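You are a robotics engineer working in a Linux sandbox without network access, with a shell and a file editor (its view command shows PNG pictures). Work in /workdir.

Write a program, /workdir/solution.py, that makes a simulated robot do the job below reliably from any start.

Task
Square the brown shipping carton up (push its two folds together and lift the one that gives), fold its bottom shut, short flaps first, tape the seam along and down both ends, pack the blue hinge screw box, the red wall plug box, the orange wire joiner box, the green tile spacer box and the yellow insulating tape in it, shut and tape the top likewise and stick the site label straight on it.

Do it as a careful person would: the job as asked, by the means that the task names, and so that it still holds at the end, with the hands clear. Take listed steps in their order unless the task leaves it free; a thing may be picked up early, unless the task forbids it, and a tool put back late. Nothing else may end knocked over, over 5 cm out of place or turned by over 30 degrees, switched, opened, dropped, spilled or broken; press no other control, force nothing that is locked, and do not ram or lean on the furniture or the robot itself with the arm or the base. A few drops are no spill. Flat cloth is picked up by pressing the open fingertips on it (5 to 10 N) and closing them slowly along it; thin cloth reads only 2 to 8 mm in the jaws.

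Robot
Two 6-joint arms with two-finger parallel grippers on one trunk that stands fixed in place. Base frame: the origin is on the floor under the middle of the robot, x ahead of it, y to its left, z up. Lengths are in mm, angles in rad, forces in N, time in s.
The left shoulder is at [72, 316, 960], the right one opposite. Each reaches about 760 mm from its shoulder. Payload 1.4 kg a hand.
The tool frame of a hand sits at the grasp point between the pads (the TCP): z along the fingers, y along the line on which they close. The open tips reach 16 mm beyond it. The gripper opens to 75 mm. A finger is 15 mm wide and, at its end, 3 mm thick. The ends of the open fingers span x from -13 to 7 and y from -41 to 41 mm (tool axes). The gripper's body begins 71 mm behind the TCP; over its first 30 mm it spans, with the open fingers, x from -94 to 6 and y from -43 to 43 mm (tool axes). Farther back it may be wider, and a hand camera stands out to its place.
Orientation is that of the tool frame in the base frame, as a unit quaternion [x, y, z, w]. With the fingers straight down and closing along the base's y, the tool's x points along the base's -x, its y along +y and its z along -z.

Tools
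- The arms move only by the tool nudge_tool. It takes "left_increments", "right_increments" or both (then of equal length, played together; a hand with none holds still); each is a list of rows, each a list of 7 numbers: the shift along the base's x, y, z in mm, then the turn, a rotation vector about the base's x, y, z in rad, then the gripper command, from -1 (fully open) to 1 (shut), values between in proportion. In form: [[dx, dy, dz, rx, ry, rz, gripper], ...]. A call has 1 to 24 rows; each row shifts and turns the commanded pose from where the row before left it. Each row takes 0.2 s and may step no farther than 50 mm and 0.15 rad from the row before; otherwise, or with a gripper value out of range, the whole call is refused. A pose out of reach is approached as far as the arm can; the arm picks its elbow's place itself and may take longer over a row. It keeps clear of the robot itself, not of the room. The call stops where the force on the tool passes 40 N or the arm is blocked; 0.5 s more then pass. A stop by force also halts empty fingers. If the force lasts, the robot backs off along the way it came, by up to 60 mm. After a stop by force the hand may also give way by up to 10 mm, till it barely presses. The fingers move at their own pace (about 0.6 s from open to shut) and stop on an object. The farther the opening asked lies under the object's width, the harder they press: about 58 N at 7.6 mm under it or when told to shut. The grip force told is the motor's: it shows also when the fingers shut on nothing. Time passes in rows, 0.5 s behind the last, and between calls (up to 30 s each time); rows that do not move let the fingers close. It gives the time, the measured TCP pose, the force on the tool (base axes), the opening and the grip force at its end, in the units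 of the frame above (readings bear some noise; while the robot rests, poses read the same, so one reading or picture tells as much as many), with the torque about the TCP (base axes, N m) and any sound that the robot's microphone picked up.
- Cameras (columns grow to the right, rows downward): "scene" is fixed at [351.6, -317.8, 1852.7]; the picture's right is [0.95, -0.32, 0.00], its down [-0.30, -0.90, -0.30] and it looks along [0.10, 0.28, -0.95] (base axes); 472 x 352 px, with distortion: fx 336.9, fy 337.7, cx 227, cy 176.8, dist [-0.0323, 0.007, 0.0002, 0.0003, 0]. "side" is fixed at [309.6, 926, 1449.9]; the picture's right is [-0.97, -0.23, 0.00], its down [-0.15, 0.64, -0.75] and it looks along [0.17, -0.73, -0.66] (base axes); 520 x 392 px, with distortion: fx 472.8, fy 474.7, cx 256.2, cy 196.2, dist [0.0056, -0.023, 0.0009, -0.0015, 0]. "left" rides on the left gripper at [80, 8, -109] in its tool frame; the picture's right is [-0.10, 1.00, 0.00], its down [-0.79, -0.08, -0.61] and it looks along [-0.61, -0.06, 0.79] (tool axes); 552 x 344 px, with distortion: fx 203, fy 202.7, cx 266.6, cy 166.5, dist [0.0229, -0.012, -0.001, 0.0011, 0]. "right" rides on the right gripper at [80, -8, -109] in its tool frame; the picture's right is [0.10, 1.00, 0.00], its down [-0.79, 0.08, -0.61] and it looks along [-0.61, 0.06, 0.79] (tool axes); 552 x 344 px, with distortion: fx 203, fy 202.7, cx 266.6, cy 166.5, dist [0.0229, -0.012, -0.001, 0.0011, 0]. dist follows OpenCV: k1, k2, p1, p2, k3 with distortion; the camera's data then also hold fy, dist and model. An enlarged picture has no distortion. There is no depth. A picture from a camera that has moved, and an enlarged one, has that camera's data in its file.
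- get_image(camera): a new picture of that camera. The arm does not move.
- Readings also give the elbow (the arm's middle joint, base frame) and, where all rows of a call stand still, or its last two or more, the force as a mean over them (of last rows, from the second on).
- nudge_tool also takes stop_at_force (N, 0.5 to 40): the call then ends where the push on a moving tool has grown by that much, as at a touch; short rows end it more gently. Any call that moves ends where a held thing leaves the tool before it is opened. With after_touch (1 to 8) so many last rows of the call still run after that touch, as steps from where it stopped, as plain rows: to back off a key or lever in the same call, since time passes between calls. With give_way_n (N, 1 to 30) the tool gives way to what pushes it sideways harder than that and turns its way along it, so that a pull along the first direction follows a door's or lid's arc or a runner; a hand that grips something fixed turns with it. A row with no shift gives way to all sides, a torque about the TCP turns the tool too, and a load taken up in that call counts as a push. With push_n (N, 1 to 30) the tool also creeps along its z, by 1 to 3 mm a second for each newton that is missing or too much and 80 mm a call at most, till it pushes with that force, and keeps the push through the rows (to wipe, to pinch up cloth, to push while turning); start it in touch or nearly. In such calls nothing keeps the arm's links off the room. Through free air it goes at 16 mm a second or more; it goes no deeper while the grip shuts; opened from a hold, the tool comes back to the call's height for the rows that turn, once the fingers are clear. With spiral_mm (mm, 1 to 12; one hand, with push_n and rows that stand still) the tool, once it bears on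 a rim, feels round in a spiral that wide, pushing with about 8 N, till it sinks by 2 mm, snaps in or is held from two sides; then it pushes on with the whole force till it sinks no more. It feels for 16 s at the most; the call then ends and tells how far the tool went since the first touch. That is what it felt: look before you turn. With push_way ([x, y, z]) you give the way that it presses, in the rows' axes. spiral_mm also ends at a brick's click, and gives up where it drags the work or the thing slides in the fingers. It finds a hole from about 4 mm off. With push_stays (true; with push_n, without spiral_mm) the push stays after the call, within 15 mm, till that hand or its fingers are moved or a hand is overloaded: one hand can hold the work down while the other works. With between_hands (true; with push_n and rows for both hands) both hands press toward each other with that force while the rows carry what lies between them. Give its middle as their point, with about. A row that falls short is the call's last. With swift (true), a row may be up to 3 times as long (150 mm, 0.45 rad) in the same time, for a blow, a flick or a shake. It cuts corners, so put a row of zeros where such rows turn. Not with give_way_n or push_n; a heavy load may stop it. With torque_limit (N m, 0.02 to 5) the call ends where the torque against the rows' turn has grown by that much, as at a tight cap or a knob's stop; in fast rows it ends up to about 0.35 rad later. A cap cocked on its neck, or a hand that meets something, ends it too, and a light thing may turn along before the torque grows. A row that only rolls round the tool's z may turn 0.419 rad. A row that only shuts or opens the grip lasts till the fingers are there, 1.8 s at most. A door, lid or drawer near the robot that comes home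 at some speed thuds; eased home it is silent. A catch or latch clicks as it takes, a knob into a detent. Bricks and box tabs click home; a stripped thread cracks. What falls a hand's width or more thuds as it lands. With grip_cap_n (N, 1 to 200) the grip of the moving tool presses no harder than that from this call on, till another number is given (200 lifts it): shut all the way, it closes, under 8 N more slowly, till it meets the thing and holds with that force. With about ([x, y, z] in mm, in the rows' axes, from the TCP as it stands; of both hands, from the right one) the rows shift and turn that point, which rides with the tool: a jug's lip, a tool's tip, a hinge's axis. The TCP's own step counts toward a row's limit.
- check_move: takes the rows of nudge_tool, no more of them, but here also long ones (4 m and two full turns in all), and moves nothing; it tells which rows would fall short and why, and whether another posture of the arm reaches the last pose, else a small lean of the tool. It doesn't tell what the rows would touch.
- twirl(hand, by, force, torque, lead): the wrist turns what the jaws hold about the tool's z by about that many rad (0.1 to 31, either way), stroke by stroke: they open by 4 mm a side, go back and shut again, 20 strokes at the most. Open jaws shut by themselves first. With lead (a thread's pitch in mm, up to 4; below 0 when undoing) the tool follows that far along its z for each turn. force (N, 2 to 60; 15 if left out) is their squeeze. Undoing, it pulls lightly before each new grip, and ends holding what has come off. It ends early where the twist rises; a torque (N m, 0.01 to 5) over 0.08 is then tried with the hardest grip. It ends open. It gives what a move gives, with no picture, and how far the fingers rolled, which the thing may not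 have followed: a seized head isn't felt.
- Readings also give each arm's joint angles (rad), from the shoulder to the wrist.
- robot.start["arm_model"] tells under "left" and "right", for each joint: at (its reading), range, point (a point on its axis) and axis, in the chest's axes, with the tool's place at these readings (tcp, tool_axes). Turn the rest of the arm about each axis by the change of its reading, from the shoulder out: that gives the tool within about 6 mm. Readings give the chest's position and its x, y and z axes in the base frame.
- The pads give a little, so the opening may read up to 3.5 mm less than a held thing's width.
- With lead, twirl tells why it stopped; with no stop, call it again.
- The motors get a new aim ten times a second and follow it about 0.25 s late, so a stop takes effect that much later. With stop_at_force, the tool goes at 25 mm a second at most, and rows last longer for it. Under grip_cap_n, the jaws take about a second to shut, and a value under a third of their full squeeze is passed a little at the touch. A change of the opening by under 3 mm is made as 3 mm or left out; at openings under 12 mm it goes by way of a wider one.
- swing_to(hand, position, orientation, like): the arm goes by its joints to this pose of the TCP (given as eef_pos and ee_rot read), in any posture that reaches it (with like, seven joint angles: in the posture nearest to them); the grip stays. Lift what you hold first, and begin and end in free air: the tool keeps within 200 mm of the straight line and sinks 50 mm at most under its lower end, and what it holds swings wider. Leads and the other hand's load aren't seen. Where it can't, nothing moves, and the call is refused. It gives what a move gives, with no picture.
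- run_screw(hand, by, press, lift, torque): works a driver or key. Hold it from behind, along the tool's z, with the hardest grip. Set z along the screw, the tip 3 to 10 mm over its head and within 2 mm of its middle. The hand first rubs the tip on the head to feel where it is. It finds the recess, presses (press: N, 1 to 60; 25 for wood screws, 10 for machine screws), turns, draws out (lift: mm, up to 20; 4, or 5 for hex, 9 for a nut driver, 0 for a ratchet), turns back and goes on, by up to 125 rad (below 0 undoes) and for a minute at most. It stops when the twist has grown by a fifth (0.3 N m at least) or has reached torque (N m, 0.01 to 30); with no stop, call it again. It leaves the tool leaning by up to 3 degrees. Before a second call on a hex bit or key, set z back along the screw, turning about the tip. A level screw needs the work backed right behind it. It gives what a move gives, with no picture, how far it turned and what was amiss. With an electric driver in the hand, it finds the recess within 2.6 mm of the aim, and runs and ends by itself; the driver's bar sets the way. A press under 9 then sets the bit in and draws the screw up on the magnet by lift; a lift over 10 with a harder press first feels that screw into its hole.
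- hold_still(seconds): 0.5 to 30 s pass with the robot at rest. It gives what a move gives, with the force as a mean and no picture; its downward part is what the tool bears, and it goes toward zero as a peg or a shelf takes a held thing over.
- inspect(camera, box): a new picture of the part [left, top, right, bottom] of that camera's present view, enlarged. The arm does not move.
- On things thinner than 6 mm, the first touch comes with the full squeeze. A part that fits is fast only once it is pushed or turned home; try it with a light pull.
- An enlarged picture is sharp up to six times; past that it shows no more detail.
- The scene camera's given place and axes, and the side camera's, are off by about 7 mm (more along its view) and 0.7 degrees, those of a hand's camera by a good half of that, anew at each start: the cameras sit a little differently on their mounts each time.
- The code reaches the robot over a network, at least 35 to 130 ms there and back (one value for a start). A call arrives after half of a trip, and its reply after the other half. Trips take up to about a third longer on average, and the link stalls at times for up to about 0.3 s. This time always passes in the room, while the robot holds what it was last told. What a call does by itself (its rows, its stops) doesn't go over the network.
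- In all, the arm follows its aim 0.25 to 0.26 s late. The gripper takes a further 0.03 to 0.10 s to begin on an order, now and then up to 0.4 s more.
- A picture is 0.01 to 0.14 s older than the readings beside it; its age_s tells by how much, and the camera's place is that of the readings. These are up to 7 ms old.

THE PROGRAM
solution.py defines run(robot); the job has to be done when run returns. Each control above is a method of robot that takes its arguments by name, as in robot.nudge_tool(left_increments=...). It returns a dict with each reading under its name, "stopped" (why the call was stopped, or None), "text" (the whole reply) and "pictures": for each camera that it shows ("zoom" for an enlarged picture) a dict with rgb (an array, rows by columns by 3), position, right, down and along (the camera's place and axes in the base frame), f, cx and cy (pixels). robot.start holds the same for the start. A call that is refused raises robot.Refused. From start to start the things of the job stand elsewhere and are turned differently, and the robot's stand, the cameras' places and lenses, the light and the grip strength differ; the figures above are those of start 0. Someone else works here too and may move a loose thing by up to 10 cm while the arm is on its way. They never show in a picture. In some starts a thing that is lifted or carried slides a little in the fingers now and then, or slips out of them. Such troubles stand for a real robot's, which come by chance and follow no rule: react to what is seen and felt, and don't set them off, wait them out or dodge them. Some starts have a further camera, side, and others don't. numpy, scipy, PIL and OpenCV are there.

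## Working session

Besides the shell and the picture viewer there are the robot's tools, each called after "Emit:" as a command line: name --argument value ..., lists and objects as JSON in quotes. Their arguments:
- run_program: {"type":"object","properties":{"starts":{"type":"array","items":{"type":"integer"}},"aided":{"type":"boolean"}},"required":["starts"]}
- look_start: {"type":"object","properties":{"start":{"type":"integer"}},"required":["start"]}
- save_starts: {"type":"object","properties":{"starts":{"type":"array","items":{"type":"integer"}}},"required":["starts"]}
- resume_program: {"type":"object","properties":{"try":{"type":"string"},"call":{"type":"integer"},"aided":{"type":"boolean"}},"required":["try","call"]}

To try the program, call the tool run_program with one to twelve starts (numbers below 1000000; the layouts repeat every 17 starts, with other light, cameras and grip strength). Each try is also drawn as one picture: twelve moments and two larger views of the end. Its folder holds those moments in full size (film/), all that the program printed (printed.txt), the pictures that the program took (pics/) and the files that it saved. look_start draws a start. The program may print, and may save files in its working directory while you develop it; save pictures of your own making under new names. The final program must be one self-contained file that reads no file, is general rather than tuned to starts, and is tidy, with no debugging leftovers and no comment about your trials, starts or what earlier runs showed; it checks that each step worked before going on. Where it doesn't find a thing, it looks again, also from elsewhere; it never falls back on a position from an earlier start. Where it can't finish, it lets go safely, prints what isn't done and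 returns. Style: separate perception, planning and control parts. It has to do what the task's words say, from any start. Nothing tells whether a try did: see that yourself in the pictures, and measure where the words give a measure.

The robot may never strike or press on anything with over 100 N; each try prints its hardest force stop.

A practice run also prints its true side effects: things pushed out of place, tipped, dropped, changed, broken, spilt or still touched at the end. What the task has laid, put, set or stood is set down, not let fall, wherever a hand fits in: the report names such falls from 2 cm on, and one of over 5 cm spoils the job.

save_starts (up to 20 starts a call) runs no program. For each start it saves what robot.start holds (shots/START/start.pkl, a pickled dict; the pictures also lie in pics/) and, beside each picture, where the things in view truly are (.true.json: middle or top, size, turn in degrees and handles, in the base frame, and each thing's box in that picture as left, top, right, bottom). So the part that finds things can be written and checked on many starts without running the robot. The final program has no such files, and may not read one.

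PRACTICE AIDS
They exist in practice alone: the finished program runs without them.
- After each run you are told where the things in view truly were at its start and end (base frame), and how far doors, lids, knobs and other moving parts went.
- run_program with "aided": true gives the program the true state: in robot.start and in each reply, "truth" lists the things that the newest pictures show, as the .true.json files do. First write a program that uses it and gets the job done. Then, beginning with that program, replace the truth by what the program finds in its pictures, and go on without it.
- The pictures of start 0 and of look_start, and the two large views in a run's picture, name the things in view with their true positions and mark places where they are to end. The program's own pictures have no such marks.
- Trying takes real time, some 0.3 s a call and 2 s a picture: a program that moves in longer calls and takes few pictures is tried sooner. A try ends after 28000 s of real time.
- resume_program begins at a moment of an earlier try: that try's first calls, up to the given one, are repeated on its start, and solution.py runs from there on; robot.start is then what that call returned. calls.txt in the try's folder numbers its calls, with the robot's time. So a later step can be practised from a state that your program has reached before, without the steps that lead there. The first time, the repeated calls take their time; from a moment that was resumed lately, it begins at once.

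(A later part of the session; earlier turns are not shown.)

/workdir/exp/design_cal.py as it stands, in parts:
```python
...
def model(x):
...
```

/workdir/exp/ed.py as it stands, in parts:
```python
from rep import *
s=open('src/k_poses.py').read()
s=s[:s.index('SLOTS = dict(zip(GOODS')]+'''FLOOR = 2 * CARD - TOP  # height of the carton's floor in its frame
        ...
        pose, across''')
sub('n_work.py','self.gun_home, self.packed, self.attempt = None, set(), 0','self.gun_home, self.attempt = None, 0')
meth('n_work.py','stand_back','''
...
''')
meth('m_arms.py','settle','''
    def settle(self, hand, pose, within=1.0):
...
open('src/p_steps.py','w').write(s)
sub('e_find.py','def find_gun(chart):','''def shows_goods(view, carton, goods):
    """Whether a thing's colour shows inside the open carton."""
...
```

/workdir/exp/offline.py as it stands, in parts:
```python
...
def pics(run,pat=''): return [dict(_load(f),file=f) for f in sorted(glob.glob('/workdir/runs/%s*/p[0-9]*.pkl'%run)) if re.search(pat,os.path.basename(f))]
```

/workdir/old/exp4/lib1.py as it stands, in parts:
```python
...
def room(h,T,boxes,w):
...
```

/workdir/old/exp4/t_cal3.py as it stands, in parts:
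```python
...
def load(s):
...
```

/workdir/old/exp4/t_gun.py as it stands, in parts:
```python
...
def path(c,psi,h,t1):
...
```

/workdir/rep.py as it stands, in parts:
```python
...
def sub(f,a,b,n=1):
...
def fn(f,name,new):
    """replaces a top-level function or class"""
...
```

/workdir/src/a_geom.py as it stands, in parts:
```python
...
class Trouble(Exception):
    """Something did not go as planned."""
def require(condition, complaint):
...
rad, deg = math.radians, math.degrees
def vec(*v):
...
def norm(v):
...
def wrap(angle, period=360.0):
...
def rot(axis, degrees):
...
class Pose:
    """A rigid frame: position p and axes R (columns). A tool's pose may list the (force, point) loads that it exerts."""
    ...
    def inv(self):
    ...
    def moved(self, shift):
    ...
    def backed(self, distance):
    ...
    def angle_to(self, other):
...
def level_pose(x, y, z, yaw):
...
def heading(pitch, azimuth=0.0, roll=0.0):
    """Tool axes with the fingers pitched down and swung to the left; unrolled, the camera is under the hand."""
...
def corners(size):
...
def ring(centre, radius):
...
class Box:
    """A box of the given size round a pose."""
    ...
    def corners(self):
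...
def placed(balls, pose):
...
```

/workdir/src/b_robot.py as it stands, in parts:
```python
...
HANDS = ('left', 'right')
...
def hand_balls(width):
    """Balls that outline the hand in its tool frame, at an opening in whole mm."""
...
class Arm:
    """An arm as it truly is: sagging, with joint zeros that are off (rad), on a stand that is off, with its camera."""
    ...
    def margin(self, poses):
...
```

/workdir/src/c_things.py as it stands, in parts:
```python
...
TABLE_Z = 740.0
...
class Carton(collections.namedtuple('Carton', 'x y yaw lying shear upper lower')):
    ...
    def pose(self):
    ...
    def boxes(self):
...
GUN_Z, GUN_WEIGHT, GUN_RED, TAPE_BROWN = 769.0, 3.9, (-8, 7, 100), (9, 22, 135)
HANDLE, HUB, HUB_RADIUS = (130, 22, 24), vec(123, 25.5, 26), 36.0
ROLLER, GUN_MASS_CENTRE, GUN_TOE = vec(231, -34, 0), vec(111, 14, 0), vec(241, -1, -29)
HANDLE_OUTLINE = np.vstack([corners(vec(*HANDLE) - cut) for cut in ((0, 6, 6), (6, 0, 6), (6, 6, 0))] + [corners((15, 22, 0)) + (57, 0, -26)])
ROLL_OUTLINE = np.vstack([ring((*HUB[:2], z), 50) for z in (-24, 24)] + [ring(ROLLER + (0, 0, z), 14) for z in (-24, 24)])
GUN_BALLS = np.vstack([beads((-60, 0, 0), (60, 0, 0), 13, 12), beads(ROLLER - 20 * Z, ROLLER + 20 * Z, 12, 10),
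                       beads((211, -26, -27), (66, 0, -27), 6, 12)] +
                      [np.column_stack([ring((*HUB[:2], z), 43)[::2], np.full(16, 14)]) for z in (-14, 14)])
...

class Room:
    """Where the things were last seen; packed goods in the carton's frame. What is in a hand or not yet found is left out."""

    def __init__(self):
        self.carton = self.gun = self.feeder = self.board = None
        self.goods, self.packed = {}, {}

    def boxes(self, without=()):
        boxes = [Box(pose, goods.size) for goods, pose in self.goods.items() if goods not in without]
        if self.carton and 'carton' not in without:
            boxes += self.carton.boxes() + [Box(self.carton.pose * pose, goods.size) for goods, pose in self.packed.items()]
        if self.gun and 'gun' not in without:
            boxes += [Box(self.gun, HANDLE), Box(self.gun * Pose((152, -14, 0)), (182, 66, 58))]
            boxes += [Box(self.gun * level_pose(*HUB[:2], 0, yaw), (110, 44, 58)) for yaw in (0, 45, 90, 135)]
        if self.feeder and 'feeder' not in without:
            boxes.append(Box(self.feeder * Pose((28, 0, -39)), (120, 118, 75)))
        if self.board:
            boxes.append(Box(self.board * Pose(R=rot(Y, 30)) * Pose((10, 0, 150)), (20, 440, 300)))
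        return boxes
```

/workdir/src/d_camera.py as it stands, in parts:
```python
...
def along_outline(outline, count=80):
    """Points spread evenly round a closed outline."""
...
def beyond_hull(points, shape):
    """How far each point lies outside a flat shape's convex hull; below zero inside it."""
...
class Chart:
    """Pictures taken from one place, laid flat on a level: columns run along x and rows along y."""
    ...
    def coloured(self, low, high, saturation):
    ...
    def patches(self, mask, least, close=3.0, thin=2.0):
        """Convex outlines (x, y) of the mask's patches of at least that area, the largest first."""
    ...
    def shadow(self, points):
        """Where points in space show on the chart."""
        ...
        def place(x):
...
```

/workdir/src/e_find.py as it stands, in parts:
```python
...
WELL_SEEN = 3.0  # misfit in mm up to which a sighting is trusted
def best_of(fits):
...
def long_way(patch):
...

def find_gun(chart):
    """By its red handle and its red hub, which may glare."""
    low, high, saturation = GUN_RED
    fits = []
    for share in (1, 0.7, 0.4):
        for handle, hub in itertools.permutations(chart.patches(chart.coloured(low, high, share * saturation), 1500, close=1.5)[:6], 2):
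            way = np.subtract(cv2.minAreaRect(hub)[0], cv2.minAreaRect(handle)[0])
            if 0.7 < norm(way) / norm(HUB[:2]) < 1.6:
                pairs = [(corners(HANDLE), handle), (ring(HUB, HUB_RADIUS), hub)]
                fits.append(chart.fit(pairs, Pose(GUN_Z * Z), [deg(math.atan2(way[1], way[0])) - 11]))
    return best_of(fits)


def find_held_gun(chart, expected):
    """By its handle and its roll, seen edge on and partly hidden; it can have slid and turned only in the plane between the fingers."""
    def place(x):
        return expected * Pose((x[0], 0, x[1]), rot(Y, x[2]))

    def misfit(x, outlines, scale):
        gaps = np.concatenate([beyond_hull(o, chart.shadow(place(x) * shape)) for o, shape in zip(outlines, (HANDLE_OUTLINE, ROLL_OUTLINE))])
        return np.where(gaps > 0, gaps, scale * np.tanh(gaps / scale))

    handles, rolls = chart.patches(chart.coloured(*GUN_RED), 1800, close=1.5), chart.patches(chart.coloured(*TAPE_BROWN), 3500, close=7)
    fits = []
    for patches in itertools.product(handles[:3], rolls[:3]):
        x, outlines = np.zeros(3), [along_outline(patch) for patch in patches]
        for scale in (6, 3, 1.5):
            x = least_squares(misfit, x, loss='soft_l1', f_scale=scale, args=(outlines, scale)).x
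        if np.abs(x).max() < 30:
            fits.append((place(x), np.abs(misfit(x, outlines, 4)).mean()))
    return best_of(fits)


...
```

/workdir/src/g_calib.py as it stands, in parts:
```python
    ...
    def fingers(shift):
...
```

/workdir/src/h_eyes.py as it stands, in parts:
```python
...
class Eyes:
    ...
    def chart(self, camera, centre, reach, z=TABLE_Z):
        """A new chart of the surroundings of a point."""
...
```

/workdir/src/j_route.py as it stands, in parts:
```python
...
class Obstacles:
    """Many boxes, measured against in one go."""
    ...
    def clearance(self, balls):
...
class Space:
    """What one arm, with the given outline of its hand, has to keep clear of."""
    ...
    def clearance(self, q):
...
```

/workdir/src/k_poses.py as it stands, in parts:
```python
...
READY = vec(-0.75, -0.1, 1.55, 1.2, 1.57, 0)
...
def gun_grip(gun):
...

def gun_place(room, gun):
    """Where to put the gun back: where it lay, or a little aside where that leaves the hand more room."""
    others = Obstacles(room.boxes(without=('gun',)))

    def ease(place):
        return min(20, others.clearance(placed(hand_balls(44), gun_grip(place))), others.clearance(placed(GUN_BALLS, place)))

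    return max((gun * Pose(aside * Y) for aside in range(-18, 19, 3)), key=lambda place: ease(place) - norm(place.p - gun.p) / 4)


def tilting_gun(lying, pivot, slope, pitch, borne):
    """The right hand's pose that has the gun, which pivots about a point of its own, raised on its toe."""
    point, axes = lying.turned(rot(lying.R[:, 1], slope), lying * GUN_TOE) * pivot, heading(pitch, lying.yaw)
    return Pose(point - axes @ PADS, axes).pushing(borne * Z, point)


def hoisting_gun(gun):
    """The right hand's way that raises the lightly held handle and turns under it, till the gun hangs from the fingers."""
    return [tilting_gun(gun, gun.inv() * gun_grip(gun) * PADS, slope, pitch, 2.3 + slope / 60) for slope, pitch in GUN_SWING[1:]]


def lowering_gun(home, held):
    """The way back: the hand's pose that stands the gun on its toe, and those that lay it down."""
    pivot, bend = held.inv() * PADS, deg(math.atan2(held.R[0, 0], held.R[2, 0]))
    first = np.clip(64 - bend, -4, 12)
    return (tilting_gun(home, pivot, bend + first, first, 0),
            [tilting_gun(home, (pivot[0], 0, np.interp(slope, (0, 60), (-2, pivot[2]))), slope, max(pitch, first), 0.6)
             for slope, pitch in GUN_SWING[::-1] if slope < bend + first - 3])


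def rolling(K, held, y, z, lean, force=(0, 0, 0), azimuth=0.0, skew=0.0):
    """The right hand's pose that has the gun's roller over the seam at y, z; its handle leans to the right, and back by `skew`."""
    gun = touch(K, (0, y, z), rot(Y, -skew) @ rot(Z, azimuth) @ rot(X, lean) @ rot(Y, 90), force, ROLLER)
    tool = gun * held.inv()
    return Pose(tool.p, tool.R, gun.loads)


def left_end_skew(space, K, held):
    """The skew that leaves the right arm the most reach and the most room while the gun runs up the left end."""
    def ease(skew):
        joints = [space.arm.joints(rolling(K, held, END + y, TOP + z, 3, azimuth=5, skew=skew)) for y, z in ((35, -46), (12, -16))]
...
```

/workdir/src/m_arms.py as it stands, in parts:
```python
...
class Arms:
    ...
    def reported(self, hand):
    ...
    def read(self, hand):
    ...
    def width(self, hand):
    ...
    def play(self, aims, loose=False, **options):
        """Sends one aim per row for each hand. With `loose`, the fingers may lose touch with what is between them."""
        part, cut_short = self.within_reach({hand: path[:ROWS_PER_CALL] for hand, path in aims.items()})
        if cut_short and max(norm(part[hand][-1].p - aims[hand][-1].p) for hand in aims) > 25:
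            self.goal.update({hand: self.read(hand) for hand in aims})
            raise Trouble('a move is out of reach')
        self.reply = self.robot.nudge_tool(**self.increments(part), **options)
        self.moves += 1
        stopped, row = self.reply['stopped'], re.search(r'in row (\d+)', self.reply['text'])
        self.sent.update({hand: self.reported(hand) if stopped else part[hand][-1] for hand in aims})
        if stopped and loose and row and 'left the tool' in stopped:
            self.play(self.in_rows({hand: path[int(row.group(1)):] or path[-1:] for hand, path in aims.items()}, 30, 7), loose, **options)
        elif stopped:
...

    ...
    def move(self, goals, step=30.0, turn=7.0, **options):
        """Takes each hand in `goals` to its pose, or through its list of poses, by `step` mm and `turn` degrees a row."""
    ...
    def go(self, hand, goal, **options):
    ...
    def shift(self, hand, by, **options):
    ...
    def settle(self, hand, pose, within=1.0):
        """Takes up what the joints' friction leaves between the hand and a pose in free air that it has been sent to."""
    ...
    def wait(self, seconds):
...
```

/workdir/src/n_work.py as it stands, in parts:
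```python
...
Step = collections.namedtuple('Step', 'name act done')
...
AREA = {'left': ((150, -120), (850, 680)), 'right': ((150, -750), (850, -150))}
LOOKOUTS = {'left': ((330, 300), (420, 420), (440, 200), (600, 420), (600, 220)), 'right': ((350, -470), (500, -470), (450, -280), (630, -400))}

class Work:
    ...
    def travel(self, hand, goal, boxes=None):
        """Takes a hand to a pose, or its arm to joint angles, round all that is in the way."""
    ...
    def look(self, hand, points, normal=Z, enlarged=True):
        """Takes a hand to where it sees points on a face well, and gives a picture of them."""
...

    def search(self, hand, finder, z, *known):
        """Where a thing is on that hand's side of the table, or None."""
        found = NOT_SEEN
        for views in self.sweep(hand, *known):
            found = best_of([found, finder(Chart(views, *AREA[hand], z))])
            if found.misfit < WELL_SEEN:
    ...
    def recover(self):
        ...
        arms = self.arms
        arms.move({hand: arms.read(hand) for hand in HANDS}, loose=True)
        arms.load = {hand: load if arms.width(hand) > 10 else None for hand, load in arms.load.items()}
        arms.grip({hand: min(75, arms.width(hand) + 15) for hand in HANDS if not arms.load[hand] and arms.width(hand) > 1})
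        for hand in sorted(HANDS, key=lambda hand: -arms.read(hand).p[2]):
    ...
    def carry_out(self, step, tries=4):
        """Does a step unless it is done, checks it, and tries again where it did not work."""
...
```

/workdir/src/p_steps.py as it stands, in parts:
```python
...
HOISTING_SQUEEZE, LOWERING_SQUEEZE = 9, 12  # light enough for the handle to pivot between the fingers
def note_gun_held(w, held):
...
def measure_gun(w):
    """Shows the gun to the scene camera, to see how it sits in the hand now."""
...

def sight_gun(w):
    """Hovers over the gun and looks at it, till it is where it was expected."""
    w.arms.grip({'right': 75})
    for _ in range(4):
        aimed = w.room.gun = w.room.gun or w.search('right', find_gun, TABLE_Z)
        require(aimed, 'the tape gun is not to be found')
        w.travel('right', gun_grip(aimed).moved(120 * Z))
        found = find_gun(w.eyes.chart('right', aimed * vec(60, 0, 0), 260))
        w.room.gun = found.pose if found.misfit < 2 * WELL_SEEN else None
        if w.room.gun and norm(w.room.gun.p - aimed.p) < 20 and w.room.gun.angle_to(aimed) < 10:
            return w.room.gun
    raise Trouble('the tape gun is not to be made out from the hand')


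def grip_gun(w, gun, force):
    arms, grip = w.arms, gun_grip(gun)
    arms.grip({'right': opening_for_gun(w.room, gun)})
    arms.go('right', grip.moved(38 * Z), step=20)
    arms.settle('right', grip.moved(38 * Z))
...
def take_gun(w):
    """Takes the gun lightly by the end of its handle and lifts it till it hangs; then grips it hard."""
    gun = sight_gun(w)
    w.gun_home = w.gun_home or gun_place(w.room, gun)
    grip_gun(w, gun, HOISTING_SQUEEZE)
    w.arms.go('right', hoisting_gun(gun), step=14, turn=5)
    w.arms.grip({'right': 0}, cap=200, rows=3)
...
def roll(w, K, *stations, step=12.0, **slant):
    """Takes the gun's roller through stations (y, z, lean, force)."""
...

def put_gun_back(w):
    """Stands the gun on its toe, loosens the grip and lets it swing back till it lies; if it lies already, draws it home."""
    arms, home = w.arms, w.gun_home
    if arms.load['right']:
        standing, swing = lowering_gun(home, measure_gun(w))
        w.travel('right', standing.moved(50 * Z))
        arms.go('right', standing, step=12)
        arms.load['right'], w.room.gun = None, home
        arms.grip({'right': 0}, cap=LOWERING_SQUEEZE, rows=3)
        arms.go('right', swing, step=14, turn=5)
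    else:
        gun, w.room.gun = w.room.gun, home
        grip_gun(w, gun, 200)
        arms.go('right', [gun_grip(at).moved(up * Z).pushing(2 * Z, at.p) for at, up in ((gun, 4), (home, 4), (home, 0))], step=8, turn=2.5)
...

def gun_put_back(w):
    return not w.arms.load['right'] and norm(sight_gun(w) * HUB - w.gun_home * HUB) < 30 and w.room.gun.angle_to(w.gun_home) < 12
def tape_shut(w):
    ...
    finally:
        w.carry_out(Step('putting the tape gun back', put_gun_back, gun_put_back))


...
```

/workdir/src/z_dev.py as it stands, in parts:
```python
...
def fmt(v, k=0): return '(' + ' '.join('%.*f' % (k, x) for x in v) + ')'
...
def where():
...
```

```bash
cd /workdir; export OMP_NUM_THREADS=1; python3 - <<'E'
from rep import *
fn('e_find.py','find_gun','''
def find_gun_by_hub(chart):
    """The gun that lies on its plate, by its red handle and its red hub, which may glare."""
    low, high, saturation = GUN_RED
    fits = []
    for share in (1, 0.7, 0.4):
        for handle, hub in itertools.permutations(chart.patches(chart.coloured(low, high, share * saturation), 1500, close=1.5)[:6], 2):
            way = np.subtract(cv2.minAreaRect(hub)[0], cv2.minAreaRect(handle)[0])
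            if 0.7 < norm(way) / norm(HUB[:2]) < 1.6:
                pairs = [(corners(HANDLE), handle), (ring(HUB, HUB_RADIUS), hub)]
                fits.append(chart.fit(pairs, Pose(GUN_Z * Z), [deg(math.atan2(way[1], way[0])) - 11]))
    return best_of(fits)


def handles_and_rolls(chart):
    """Pairs of a red and a brown patch that lie as near each other as the gun's handle and its roll."""
    handles, rolls = chart.patches(chart.coloured(*GUN_RED), 1500, close=1.5), chart.patches(chart.coloured(*TAPE_BROWN), 3500, close=7)
    return [(handle, roll) for handle in handles[:4] for roll in rolls[:4] if cdist(along_outline(handle), along_outline(roll)).min() < 45]


def find_fallen_gun(chart):
    """The gun on any of its four sides, by its handle and its roll."""
    def fit(handle, roll, rest):
        way = along_outline(roll).mean(0) - along_outline(handle).mean(0)
        toward = deg(math.atan2(way[1], way[0]))
        start = level_pose(*handle.mean(0), 0, toward + wrap(long_way(handle) - toward, 180))
        for _ in range(3):
            start = start.moved(np.append(along_outline(handle).mean(0) - chart.shadow((start * rest).p), 0))
        return chart.fit_partly(zip(GUN_OUTLINES, (handle, roll)), lambda x: start * level_pose(x[0], x[1], 0, x[2]) * rest)

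    return best_of(fit(*pair, resting_gun(roll)) for pair in handles_and_rolls(chart) for roll in (-90, 0, 90, 180))


def find_gun(chart):
    found = find_gun_by_hub(chart)
    return found if found.misfit < WELL_SEEN else best_of([found, find_fallen_gun(chart)])
''')
fn('e_find.py','find_held_gun','''
def find_held_gun(chart, expected):
    """The gun seen edge on; it can have slid and turned only in the plane between the fingers."""
    return best_of(chart.fit_partly(zip(GUN_OUTLINES, pair), lambda x: expected * Pose((x[0], 0, x[1]), rot(Y, x[2])))
                   for pair in handles_and_rolls(chart))
''')
s=open('src/d_camera.py').read()
s+='''
    def fit_partly(self, pairs, place):
        """Likewise for shapes that are partly hidden, among the poses that `place` gives for two shifts and a turn."""
        pairs = [(shape, along_outline(patch)) for shape, patch in pairs]

        def misfit(x, scale):
            gaps = np.concatenate([beyond_hull(points, self.shadow(place(x) * shape)) for shape, points in pairs])
            return np.where(gaps > 0, gaps, scale * np.tanh(gaps / scale))

        x = np.zeros(3)
        for scale in (6, 3, 1.5):
            x = least_squares(misfit, x, loss='soft_l1', f_scale=scale, bounds=(-50, 50), max_nfev=25, args=(scale,)).x
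        return place(x), float(np.abs(misfit(x, 4)).mean() ** 2 / 2)
'''
open('src/d_camera.py','w').write(s)
s=open('src/c_things.py').read()
a=s.index('HANDLE_OUTLINE = '); b=s.index('GUN_BALLS = ')
s=s[:a]+'''GUN_OUTLINES = (np.vstack([corners(vec(*HANDLE) - cut) for cut in ((0, 6, 6), (6, 0, 6), (6, 6, 0))] + [corners((15, 22, 0)) + (57, 0, -26)]),
                np.vstack([ring((*at[:2], z), radius) for at, radius in ((HUB, 50.5), (ROLLER, 14)) for z in (-24, 24)]))  # handle, tape
GUN_HULL = np.vstack([*GUN_OUTLINES, ring((*HUB[:2], 27), 10), GUN_TOE, (55, -11, -29), (55, 35, -29), (150, 48, -29), (236, -38, -29)])
'''+s[b:]
s=s.replace('''

class Room:''','''

def resting_gun(roll):
    """The gun on the table under the origin, rolled about its handle; unrolled, it lies on its plate."""
    R = rot(Y, -np.interp(wrap(roll), (-180, -90, 0, 90, 180), (3.7, 20.7, 0, 6.7, 3.7))) @ rot(X, roll)
    return Pose((TABLE_Z - (GUN_HULL @ R[2]).min()) * Z, R)


def roll_of(gun):
    return 90 * round(deg(math.atan2(gun.R[2, 1], gun.R[2, 2])) / 90)


class Room:''')
open('src/c_things.py','w').write(s)
E
cat > exp/t20.py <<'E'
exec(open('/workdir/exp/offline.py').read())
import time
print([(r,round(resting_gun(r).p[2])) for r in (0,90,-90,180)])
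for run,n0 in (('076_start5',330),('076_start16',590),('075_start3',130),('076_start12',200),('076_start13',200)):
    A=[a for a in pics(run,'sweep_|survey_|listcomp_|sight_gun') if run+'/' in a['file'] and int(os.path.basename(a['file'])[1:5])>n0][:11]
    t=A[-1]['truth']['red tape gun']; S=[a['view'] for a in A if 'scene' in a['file']][:7]; o=[]
    for views in ([S] if S else [])+[[a['view']] for a in A if 'right' in a['file']][:4]:
        t0=time.time(); ch=Chart(views,(150,-750),(850,100),TABLE_Z); f=find_fallen_gun(ch); h=find_gun_by_hub(ch)
        o.append('hub%.0f '%min(99,h.misfit)+('r%d m%.1f %s %.0f %.1fs'%(roll_of(f.pose),f.misfit,fmt(f.pose.p-t['handles'][0]),wrap(f.pose.yaw-t['yaw']),time.time()-t0) if f.pose else 'none'))
    print(run,t['tilt'],*o,sep=' | ')
E
python3 exp/t20.py; python3 exp/t11.py 075 3 | tail -1
```

```text
[(0, 769), (90, 761), (-90, 772), (180, 760)]
076_start5 | 176 | hub99 r180 m1.5 (7 -7 -1) -2 0.7s | hub21 r180 m4.9 (5 -3 -1) -10 0.4s | hub17 r180 m5.0 (0 3 -1) -6 0.5s | hub20 r180 m2.8 (11 -5 -1) -1 0.2s | hub99 none
076_start16 | 176 | hub99 none | hub21 r180 m5.6 (7 -0 -1) -10 0.5s | hub99 none | hub99 r180 m0.9 (16 -4 -1) -1 0.2s | hub99 r90 m81.1 (97 -26 -0) -46 0.3s
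075_start3 | 90 | hub99 none | hub99 r-90 m3.1 (4 1 0) 5 0.2s | hub99 r-90 m4.3 (6 -0 0) 0 0.2s | hub99 r-90 m2.0 (5 2 0) -2 0.2s | hub23 r-90 m4.6 (7 -0 0) -2 0.5s
076_start12 | 0 | hub2 r0 m1.6 (9 -3 0) 1 0.6s | hub16 none | hub2 r0 m1.6 (9 -2 0) 1 0.3s | hub2 r0 m2.0 (7 -4 0) 1 0.2s | hub2 r0 m1.9 (6 -4 0) -0 0.5s
076_start13 | 0 | hub1 r0 m1.4 (0 -7 0) -1 0.7s | hub2 r0 m1.0 (5 3 0) 1 0.5s | hub1 r0 m1.3 (7 1 0) 1 0.7s | hub2 r0 m1.0 (6 4 0) 1 0.4s
[ 3.6  2.5  0.5  3.5 -1.   1.4  2. ] [2.  2.  1.5 2.2 1.9 1.6 0.5]
```

```bash
cd /workdir; sed -n 1,137p src/j_route.py | cut -c1-170; sed -n 15,44p src/p_steps.py
```

```text
# ======================================================================================
# PLANNING: clearance and free routes
# ======================================================================================
LEVER = vec(520, 520, 420, 280, 200, 90)  # mm that the hand moves, at most, for 1 rad of each joint
ROUTE_LOW, ROUTE_HIGH = vec(-1.4, -1, 0.45, -1.44, 0.3, -1.96), vec(1.4, 1.5, 2.7, 1.44, 2.84, 1.96)


class Obstacles:
    """Many boxes, measured against in one go."""

    def __init__(self, boxes):
        self.R = np.array([box.pose.R for box in boxes])
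        self.p = np.array([box.pose.p for box in boxes])[:, None]
        self.half = np.array([box.half for box in boxes])[:, None]

    def clearance(self, balls):
        d = np.abs((balls[:, :3] - self.p) @ self.R) - self.half
        return float((np.sqrt((np.maximum(d, 0) ** 2).sum(-1)) + np.minimum(d.max(-1), 0) - balls[:, 3]).min())


def gap_between(a, b):
    return float((cdist(a[:, :3], b[:, :3]) - a[:, 3:] - b[:, 3]).min())


class Space:
    """What one arm, with the given outline of its hand, has to keep clear of."""

    def __init__(self, arm, outline, boxes, other_arm=None):
        self.arm, self.outline, self.boxes, self.other_arm = arm, outline, boxes, other_arm
        self.obstacles = Obstacles(list(boxes) + TRUNK + [TABLE])

    def clearance(self, q):
        balls = self.arm.balls(q, self.outline)
        room = self.obstacles.clearance(balls)
        return room if self.other_arm is None else min(room, gap_between(balls, self.other_arm))

    def ease(self, pose, enough):
        """The clearance at a tool pose, up to `enough`, less a penalty where a joint is near its end."""
        q = self.arm.joints(pose)
        strain = max(0.0, 0.1 - joint_margin(q))
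        return -100 * strain - 50 if strain > 0.1 else min(self.clearance(q), enough) - 100 * strain

    def route(self, start, goal, wanted=25.0):
        """Joint waypoints from start to goal; near a tight end the route only has to gain room."""
        ends = [(q, self.clearance(q)) for q in (start, goal)]
        rng = np.random.default_rng(1)

        def length(a, b):
            return norm((a - b) * LEVER)

        def reach(a, b):
            """The share of the straight way from a to b that is free."""
            t, last, whole = 0.0, 0.0, max(length(a, b), 1e-6)
            while last < 1:
                q = a + t * (b - a)
                spare = self.clearance(q) - min([wanted] + [c - 2 + 0.05 * length(q, end) for end, c in ends])
                if spare < 0:
                    break
                t, last = min(1.0, t + max(8.0, 0.6 * spare) / whole), t
            return last

        def grow(tree, target):
            """Extends the tree's nearest branch toward the target; True when it gets there."""
            branch = tree[int(np.argmin(np.linalg.norm((np.array([b[-1] for b in tree]) - target) * LEVER, axis=1)))]
            share = reach(branch[-1], target)
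            if share > 0:
                tree.append(branch + [branch[-1] + (share if share == 1 else 0.8 * share) * (target - branch[-1])])
            return share == 1

        def shortened(path):
            for _ in range(60):
                i, j = sorted(rng.integers(0, len(path) - 1, 2))
                whole = rng.random() < 0.5
                a, b = (path[i], path[j + 1]) if whole else (path[k] + rng.random() * (path[k + 1] - path[k]) for k in (i, j))
                if i < j and reach(a, b) == 1:
                    path = path[:i + 1] + ([] if whole else [a, b]) + path[j + 1:]
            return path

        if reach(start, goal) == 1:
            return [goal]
        trees = [[[start]], [[goal]]]
        low, high = np.min([ROUTE_LOW, start, goal], 0), np.max([ROUTE_HIGH, start, goal], 0)
        above = [self.arm.joints(self.arm.tool(q).moved(up * Z).backed(back))
                 for up, back in ((70, 0), (50, 60), (150, 0), (130, 80)) for q in (start, goal)]
        for turn in range(1200):
            own, other = trees[turn % 2], trees[1 - turn % 2]
            centre = own[rng.integers(len(own))][-1] if rng.random() < 0.6 else start + rng.random() * (goal - start)
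            target = above[turn] if turn < len(above) else centre + rng.normal(size=6) * rng.uniform(20, 130) / LEVER.clip(250)
            grow(own, np.clip(target, low, high))
            if grow(other, own[-1][-1]):
                return shortened(trees[0][-1] + trees[1][-1][-2::-1])[1:]
        require(wanted > 10, 'no free way for the %s arm' % self.arm.hand)
        return self.route(start, goal, wanted - 8)

    def poses(self, start, goal):
        """The route as tool poses, about a row apart."""
        poses = []
        for q in self.route(start, goal):
            a, b = self.arm.tool(start), self.arm.tool(q)
            n = math.ceil(max(norm(a.p - b.p) / 36, a.angle_to(b) / 7, np.abs(q - start).max() / 0.14, 1))
            poses += [self.arm.tool(start + (q - start) * (i + 1) / n) for i in range(n)]
            start = q
        return poses

    def way_out(self, pose):
        """Where a short, straight move from a tight place leads that gains room the soonest."""
        ways = [unit(way) for way in itertools.product((-1, 0, 1), (-1, 0, 1), (0, 0.4, 1)) if any(way)] + [-pose.R[:, 2]]
        way = max(ways, key=lambda way: sum(self.ease(pose.moved(far * way), 20) / far for far in range(5, 55, 5)))
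        return pose.moved(50 * way)

    def way_up(self, pose, rise):
        """Tool poses that lead up out of a narrow place, each as free as a small sidestep can make it."""
        rng, path = np.random.default_rng(2), [pose]
        while path[-1].p[2] < pose.p[2] + rise:
            above = path[-1].moved(12 * Z)
            steps = np.vstack([np.zeros(6), rng.normal(size=(50, 6)) * (2.5, 2.5, 0, 0.025, 0.025, 0.01)])
            trials = [(above.turned(exp_rot(step[3:]), above.p).moved(step[:3]), norm(step / (1, 1, 1, 0.01, 0.01, 0.01))) for step in steps]
            path.append(max(trials, key=lambda trial: self.ease(trial[0], 14) - 0.15 * trial[1])[0])
        return path

    def viewpoint(self, lens, points, normal, seed):
        """A tool pose from which the hand's camera has points on a face in plain sight, squarely and near."""
        rng, centre, found = np.random.default_rng(seed), points.mean(0), []
        for _ in range(4000):
            axes, way = heading(rng.uniform(15, 110), rng.uniform(-90, 90)), unit(normal + 0.5 * Z + 0.5 * rng.normal(size=3))
            distance = rng.uniform(220, 480)
            pose = Pose(centre + distance * way - axes @ self.arm.mount.p, axes)
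            view = lens.seen_from(pose * self.arm.mount)
            if view.inside(view.project(points), 15).all() and self.arm.margin([pose]) > 0.15:
                found.append((np.dot(way, normal) / math.sqrt(distance), len(found), pose))
        for _, _, pose in sorted(found, reverse=True):
            hidden = np.vstack([placed(self.outline[self.outline[:, 2] > -100], pose), self.other_arm])
            if self.clearance(self.arm.joints(pose)) > 30 and in_sight(pose * self.arm.mount.p, points, self.boxes, hidden).all():
                return pose
        raise Trouble('the %s hand has no place to look from' % self.arm.hand)
def look_round(w):
    """Surveys the table from above, then from both hands, and calibrates the arms and cameras on what they share."""
    arms, eyes, room = w.arms, w.eyes, w.room
    arms.grip(dict.fromkeys(HANDS, 75))
    for hand in HANDS:
        w.travel(hand, PARKED, UNKNOWN_ROOM)
    survey = eyes.survey()
    marks, pictures, mounts, shots = Marks(survey, find_flat_carton(survey)), {}, {}, {}
    for hand in HANDS:
        pictures[hand] = []
        for q in CALIBRATION_JOINTS:
            w.travel(hand, vec(*q), UNKNOWN_ROOM)
            pictures[hand].append((eyes.picture(hand), arms.joints(hand)))
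        w.travel(hand, PARKED, UNKNOWN_ROOM)
        mounts[hand] = find_mount(hand, [view for view, _ in pictures[hand]])
        shots[hand] = [shot for shot in itertools.starmap(marks.shot, pictures[hand]) if shot]
        require(shots[hand], 'the %s hand camera shows nothing to calibrate on' % hand)
    eyes.scene, arms.model, _ = calibrate(eyes.scene, mounts, shots)
    survey = [view.seen_from(eyes.scene) for view in survey]
    known = {hand: [survey] + [[view.seen_from(arms.model[hand].tool(q) * arms.model[hand].mount)] for view, q in pictures[hand]]
             for hand in HANDS}
    room.carton, w.carton_seen_at = find_flat_carton(survey), arms.moves
    room.board = find_board(Chart(survey, (400, -600), (1100, 500), TABLE_Z, step=2.5)).pose
    room.gun = w.search('right', find_gun, TABLE_Z, *known['right'])
    room.feeder = w.search('right', find_label, LABEL_Z, *known['right'])
    for goods in GOODS:
        pose = w.search('left', functools.partial(find_goods, goods=goods), TABLE_Z, *known['left'])
        room.goods.update({goods: pose} if pose else {})
```

```bash
cd /workdir; export OMP_NUM_THREADS=1; python3 - <<'E'
from rep import *
# models
sub('c_things.py','''            boxes += [Box(self.gun, HANDLE), Box(self.gun * Pose((152, -14, 0)), (182, 66, 58))]
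''','''            boxes += [] if 'handle' in without else [Box(self.gun, HANDLE)]
            boxes += [Box(self.gun * Pose((152, -14, 0)), (182, 66, 58)), Box(self.gun * Pose((63, 12, -27)), (22, 48, 4))]
''')
# planning
fn('k_poses.py','opening_for_gun','''
def room_beside_handle(room, gun, opening):
    return Obstacles(room.boxes(without=('gun',))).clearance(placed(hand_balls(opening), gun_grip(gun)))


def opening_for_gun(room, gun):
    """As wide as the things beside the gun's handle allow."""
    return next((opening for opening in (44, 40, 36) if room_beside_handle(room, gun, opening) > 8), 32)
''')
fn('k_poses.py','gun_place','''
def gun_place(room, gun):
    """Where to put the gun back: where it lay, or a little aside where that leaves the hand more room."""
    others = Obstacles(room.boxes(without=('gun',)))

    def ease(place):
        free = min(20, room_beside_handle(room, place, 44), others.clearance(placed(GUN_BALLS, place)))
        return free - norm(place.p - gun.p) / 4 - place.angle_to(gun) / 2

    return max((gun * level_pose(0, aside, 0, turn) for aside in range(-30, 31, 3) for turn in (-8, -4, 0, 4, 8)), key=ease)


def plan_moving_gun(arm, room, home, other_arm):
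    """A firm grip on the gun's handle, the opening for it, and where to let go: at home, or a quarter turn nearer to lying on its plate."""
    gun, others = room.gun, room.boxes(without=('gun',))

    def ease(pose, opening, boxes):
        space = Space(arm, hand_balls(opening), boxes, other_arm)
        beside = Obstacles(boxes).clearance(placed(space.outline, pose))
        return min(15, beside, 4 * space.ease(pose, 4), space.ease(pose.backed(45), 15))

    def grips():
        for along, pitch, turn, opening in itertools.product((35, 20, 0, -30), (90, 70, 50), (0, 180), (48, 40, 32)):
            grip = Pose(gun * (along * X) + 4 * Z, heading(pitch, gun.yaw + turn))
            free = ease(grip, opening, room.boxes(without=('handle',)))
            if free > 1:
                yield free + along / 6 + opening / 2, grip, opening

    def places():
        for roll, rest in {0: ((0, 0),), 90: ((35, 0), (48, 0)), -90: ((-35, 0), (-48, 0))}.get(roll_of(gun), ((100, 90), (-100, -90))):
            for x, y, yaw in itertools.product((0, 50, 100), range(-120, 121, 40), (0, -30, 30, -60, 60)):
                spot = level_pose(home.p[0] + x, home.p[1] + y, 0, home.yaw + yaw)
                balls = np.vstack([placed(GUN_BALLS, spot * resting_gun(r)) for r in (roll, rest)])
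                free = Obstacles(others).clearance(balls)
                if free > (15 if roll else 3) and balls[:, 1].min() > room.feeder.p[1]:
                    yield min(free, 20) - math.hypot(x, y) / 5 - abs(yaw) / 3, spot * resting_gun(roll)

    best_places, moves = sorted(places(), key=lambda place: -place[0])[:70], []
    for score, grip, opening in sorted(grips(), key=lambda grip: -grip[0])[:24]:
        for worth, place in best_places:
            release = place * gun.inv() * grip
            free = ease(release, opening, others) if arm.margin([release]) > 0.05 else 0
            moves += [(score + worth + free, grip, opening, release)] if free > 4 else []
    require(moves, 'there is no way to move the tape gun from where it lies')
    return max(moves, key=lambda move: move[0])[1:]
''')
# control
fn('p_steps.py','sight_gun','''
def sight_gun(w):
    """Looks at the gun from near by till it is where it was expected; from over its handle if it lies as it should."""
    w.arms.grip({'right': 75})
    for _ in range(4):
        aimed = w.room.gun = w.room.gun or w.search('right', find_gun, TABLE_Z, area=GUN_AREA)
        require(aimed, 'the tape gun is not to be found')
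        hover = gun_grip(aimed).moved(120 * Z)
        if roll_of(aimed) == 0 and abs(aimed.yaw) < 30 and w.space('right').ease(hover, 20) > 15:
            w.travel('right', hover)
        else:
            w.look('right', np.vstack([aimed * vec(x, 0, 0) + 35 * Z for x in (-40, 30)] + [aimed * ring((*HUB[:2], 0), 50)[::8] + 60 * Z]))
        found = find_gun(w.eyes.chart('right', aimed * vec(60, 0, 0), 260))
        w.room.gun = found.pose if found.misfit < 2 * WELL_SEEN else None
        if w.room.gun and norm(w.room.gun.p - aimed.p) < 20 and w.room.gun.angle_to(aimed) < 10:
            return w.room.gun
    raise Trouble('the tape gun is not to be made out from the hand')
''')
fn('p_steps.py','grip_gun','''
def grip_handle(w, grip, opening, force):
    arms, way = w.arms, grip.R[:, 2]
    arms.grip({'right': opening})
    arms.go('right', grip.backed(38), step=20)
    arms.settle('right', grip.backed(38))
    arms.shift('right', 38 * way, step=10)
    require((grip.p - arms.read('right').p) @ way < 10, "the fingers do not get down round the tape gun's handle")
    arms.settle('right', grip, 2.0)
    arms.grip({'right': 0}, cap=force, rows=4)
    require(16 < arms.width('right') < 29, "the tape gun's handle is not between the fingers")


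def move_gun(w):
    """Carries the gun home in a firm grip; one that lies on the wrong side is rolled a quarter turn."""
    arms, gun = w.arms, w.room.gun
    grip, opening, release = plan_moving_gun(arms.model['right'], w.room, w.gun_home, arms.balls('left'))
    arms.grip({'right': opening})
    w.travel('right', grip.backed(60))
    grip_handle(w, grip, opening, 200)
    note_gun_held(w, grip.inv() * gun, hanging=False)
    arms.go('right', grip.moved(45 * Z), step=12)
    w.travel('right', release.moved(45 * Z))
    arms.go('right', release, step=10)
    put_down(w, opening)


def put_down(w, opening):
    """Lets the table bear the gun, opens the fingers and draws them off its handle."""
    arms, release = w.arms, w.arms.goal['right']
    arms.load['right'], w.room.gun = None, release * arms.load['right'].pose
    w.room.gun = level_pose(*w.room.gun.p[:2], 0, w.room.gun.yaw) * resting_gun(roll_of(w.room.gun))
    arms.go('right', release, loose=True)
    arms.grip({'right': opening}, rows=3)
    arms.go('right', [release.backed(50), release.backed(70).moved(40 * Z)], step=15)


def gun_ready(w):
    """Whether the gun lies on its plate, in its place, with room for the fingers beside its handle."""
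    gun = sight_gun(w)
    w.gun_home = w.gun_home or gun_place(w.room, gun)
    return norm(gun * HUB - w.gun_home * HUB) < 50 and gun.angle_to(w.gun_home) < 15 and room_beside_handle(w.room, gun, 32) > 3


TIDYING_GUN = Step('laying the tape gun in its place', move_gun, gun_ready)
''')
sub('p_steps.py','note_gun_held(w, grip.inv() * gun, hanging=False)','note_gun_held(w, grip.inv() * gun)')
sub('p_steps.py','''    gun = sight_gun(w)
    w.gun_home = w.gun_home or gun_place(w.room, gun)
    grip_gun(w, gun, HOISTING_SQUEEZE)
''','''    w.carry_out(TIDYING_GUN, tries=6)
    gun = w.room.gun
    grip_handle(w, gun_grip(gun), opening_for_gun(w.room, gun), HOISTING_SQUEEZE)
''')
fn('p_steps.py','put_gun_back','''
def put_gun_back(w):
    """Stands the gun on its toe, loosens the grip and lets it swing back till it lies."""
    arms, home = w.arms, w.gun_home
    standing, swing = lowering_gun(home, measure_gun(w))
    w.travel('right', standing.moved(50 * Z))
    arms.go('right', standing, step=12)
    arms.load['right'], w.room.gun = None, home
    arms.grip({'right': 0}, cap=LOWERING_SQUEEZE, rows=3)
    arms.go('right', swing, step=14, turn=5)
    arms.grip({'right': opening_for_gun(w.room, home)})
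    arms.shift('right', 90 * Z)
''')
fn('p_steps.py','gun_put_back','')
sub('p_steps.py','''        w.carry_out(Step('putting the tape gun back', put_gun_back, gun_put_back))
''','''        w.carry_out(Step('putting the tape gun back', put_gun_back, lambda w: not w.arms.load['right']))
        w.carry_out(TIDYING_GUN, tries=6)
''')
sub('n_work.py',"def search(self, hand, finder, z, *known):","def search(self, hand, finder, z, *known, area=None):")
sub('n_work.py',"Chart(views, *AREA[hand], z)","Chart(views, *(area or AREA[hand]), z)")
sub('n_work.py',"LOOKOUTS = {","GUN_AREA = ((150, -750), (850, 400))  # a gun that slips from the fingers may fall on either side of the carton\nLOOKOUTS = {")
sub('m_arms.py',"self.sent.update({hand: self.reported(hand) if stopped else part[hand][-1] for hand in aims})","self.sent.update({hand: self.reported(hand) for hand in HANDS} if stopped else {hand: part[hand][-1] for hand in aims})")
sub('n_work.py','''        arms.move({hand: arms.read(hand) for hand in HANDS}, loose=True)
        arms.load = {hand: load if arms.width(hand) > 10 else None for hand, load in arms.load.items()}
''','''        arms.wait(0.5)
        arms.load = {hand: load if arms.width(hand) > 10 else None for hand, load in arms.load.items()}
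        arms.move({hand: arms.read(hand) for hand in HANDS}, loose=True)
''')
E
cat > exp/t21.py <<'E'
exec(open('/workdir/exp/offline.py').read())
import time
print([(r,round(min((lambda p:(p*GUN_MASS_CENTRE)[2]-(p*GUN_HULL)[:,2].min())(Pose(R=rot(Y,-s)@rot(X,r))) for s in range(-3,26)),1)) for r in range(-180,181,10)])
for run,n0 in (('076_start5',330),('076_start16',590),('075_start3',130),('076_start12',200),('076_start9',410)):
    a=[a for a in pics(run,'') if run+'/' in a['file']][-1]; t=a['truth']['red tape gun']; room=a['room']
    g0=pics(run,'sight_gun')[0]['room'].gun; roll={176:180,90:-90,0:0}[t['tilt']]
    gun=level_pose(*t['handles'][0][:2],0,t['yaw'])*resting_gun(roll)
    if 'start9' in run: gun=level_pose(0,0,0,76)*resting_gun(0); gun=gun.moved(vec(413,-301,769)-gun*vec(93,17,0))
    room.gun=g0; home=gun_place(room,g0); print(run,'home',fmt(home.p-g0.p),round(home.yaw-g0.yaw),'beside',round(room_beside_handle(room,g0,32)),round(room_beside_handle(room,home,44)))
    A=Arm('right'); L=Arm('left').balls(READY,hand_balls(75))
    for k in range(4):
        room.gun=gun; t0=time.time()
        try: grip,op,rel=plan_moving_gun(A,room,home,L)
        except Trouble as e: print('  ',e); break
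        new=rel*grip.inv()*gun
        print('   grip',fmt(gun.inv()*grip.p),fmt(grip.R[:,2],1),op,'-> tool',fmt(rel.p),fmt(rel.R[:,2],1),'gun off home',fmt(new.p-home.p),round(new.yaw-home.yaw),roll_of(new),'%.1fs'%(time.time()-t0))
        gun=level_pose(*new.p[:2],0,new.yaw)*resting_gun(roll_of(new))
        if roll_of(gun)==0 and norm(gun.p-home.p)<10 and gun.angle_to(home)<5: break
E
python3 exp/t21.py
```

```text
[(-180, np.float64(26.8)), (-170, np.float64(34.1)), (-160, np.float64(43.0)), (-150, np.float64(50.2)), (-140, np.float64(55.6)), (-130, np.float64(59.3)), (-120, np.float64(61.1)), (-110, np.float64(61.6)), (-100, np.float64(60.2)), (-90, np.float64(57.2)), (-80, np.float64(60.2)), (-70, np.float64(61.6)), (-60, np.float64(61.1)), (-50, np.float64(59.3)), (-40, np.float64(55.6)), (-30, np.float64(50.2)), (-20, np.float64(43.0)), (-10, np.float64(34.1)), (0, np.float64(29.0)), (10, np.float64(34.8)), (20, np.float64(38.7)), (30, np.float64(42.4)), (40, np.float64(44.8)), (50, np.float64(48.0)), (60, np.float64(50.0)), (70, np.float64(50.4)), (80, np.float64(50.0)), (90, np.float64(47.0)), (100, np.float64(50.0)), (110, np.float64(50.4)), (120, np.float64(50.0)), (130, np.float64(48.0)), (140, np.float64(44.2)), (150, np.float64(39.4)), (160, np.float64(35.2)), (170, np.float64(30.1)), (180, np.float64(26.8))]
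076_start5 home (-1 18 0) 0 beside 10 21
   there is no way to move the tape gun from where it lies
076_start16 home (-1 18 0) 0 beside 10 21
   there is no way to move the tape gun from where it lies
075_start3 home (0 0 0) 0 beside 52 47
   grip (1 -4 0) (0.6 0.1 -0.8) 48 -> tool (448 -419 792) (0.4 0.7 -0.6) gun off home (0 0 20) 0 -90 0.5s
   grip (1 -4 0) (0.6 0.1 -0.8) 48 -> tool (448 -419 792) (0.4 0.7 -0.6) gun off home (0 0 20) 0 -90 0.5s
   grip (1 -4 0) (0.6 0.1 -0.8) 48 -> tool (448 -419 792) (0.4 0.7 -0.6) gun off home (0 0 20) 0 -90 0.5s
   grip (1 -4 0) (0.6 0.1 -0.8) 48 -> tool (448 -419 792) (0.4 0.7 -0.6) gun off home (0 -0 20) 0 -90 0.5s
076_start12 home (0 0 0) 0 beside 34 30
   grip (-30 0 4) (0.6 -0.1 -0.8) 48 -> tool (468 -215 773) (0.6 -0.1 -0.8) gun off home (0 -0 0) 0 0 0.4sTraceback (most recent call last):
  File "/workdir/exp/t21.py", line 6, in <module>
    g0=pics(run,'sight_gun')[0]['room'].gun; roll={176:180,90:-90,0:0}[t['tilt']]
                                                  ~~~~~~~~~~~~~~~~~~~~^^^^^^^^^^^
KeyError: 89
```

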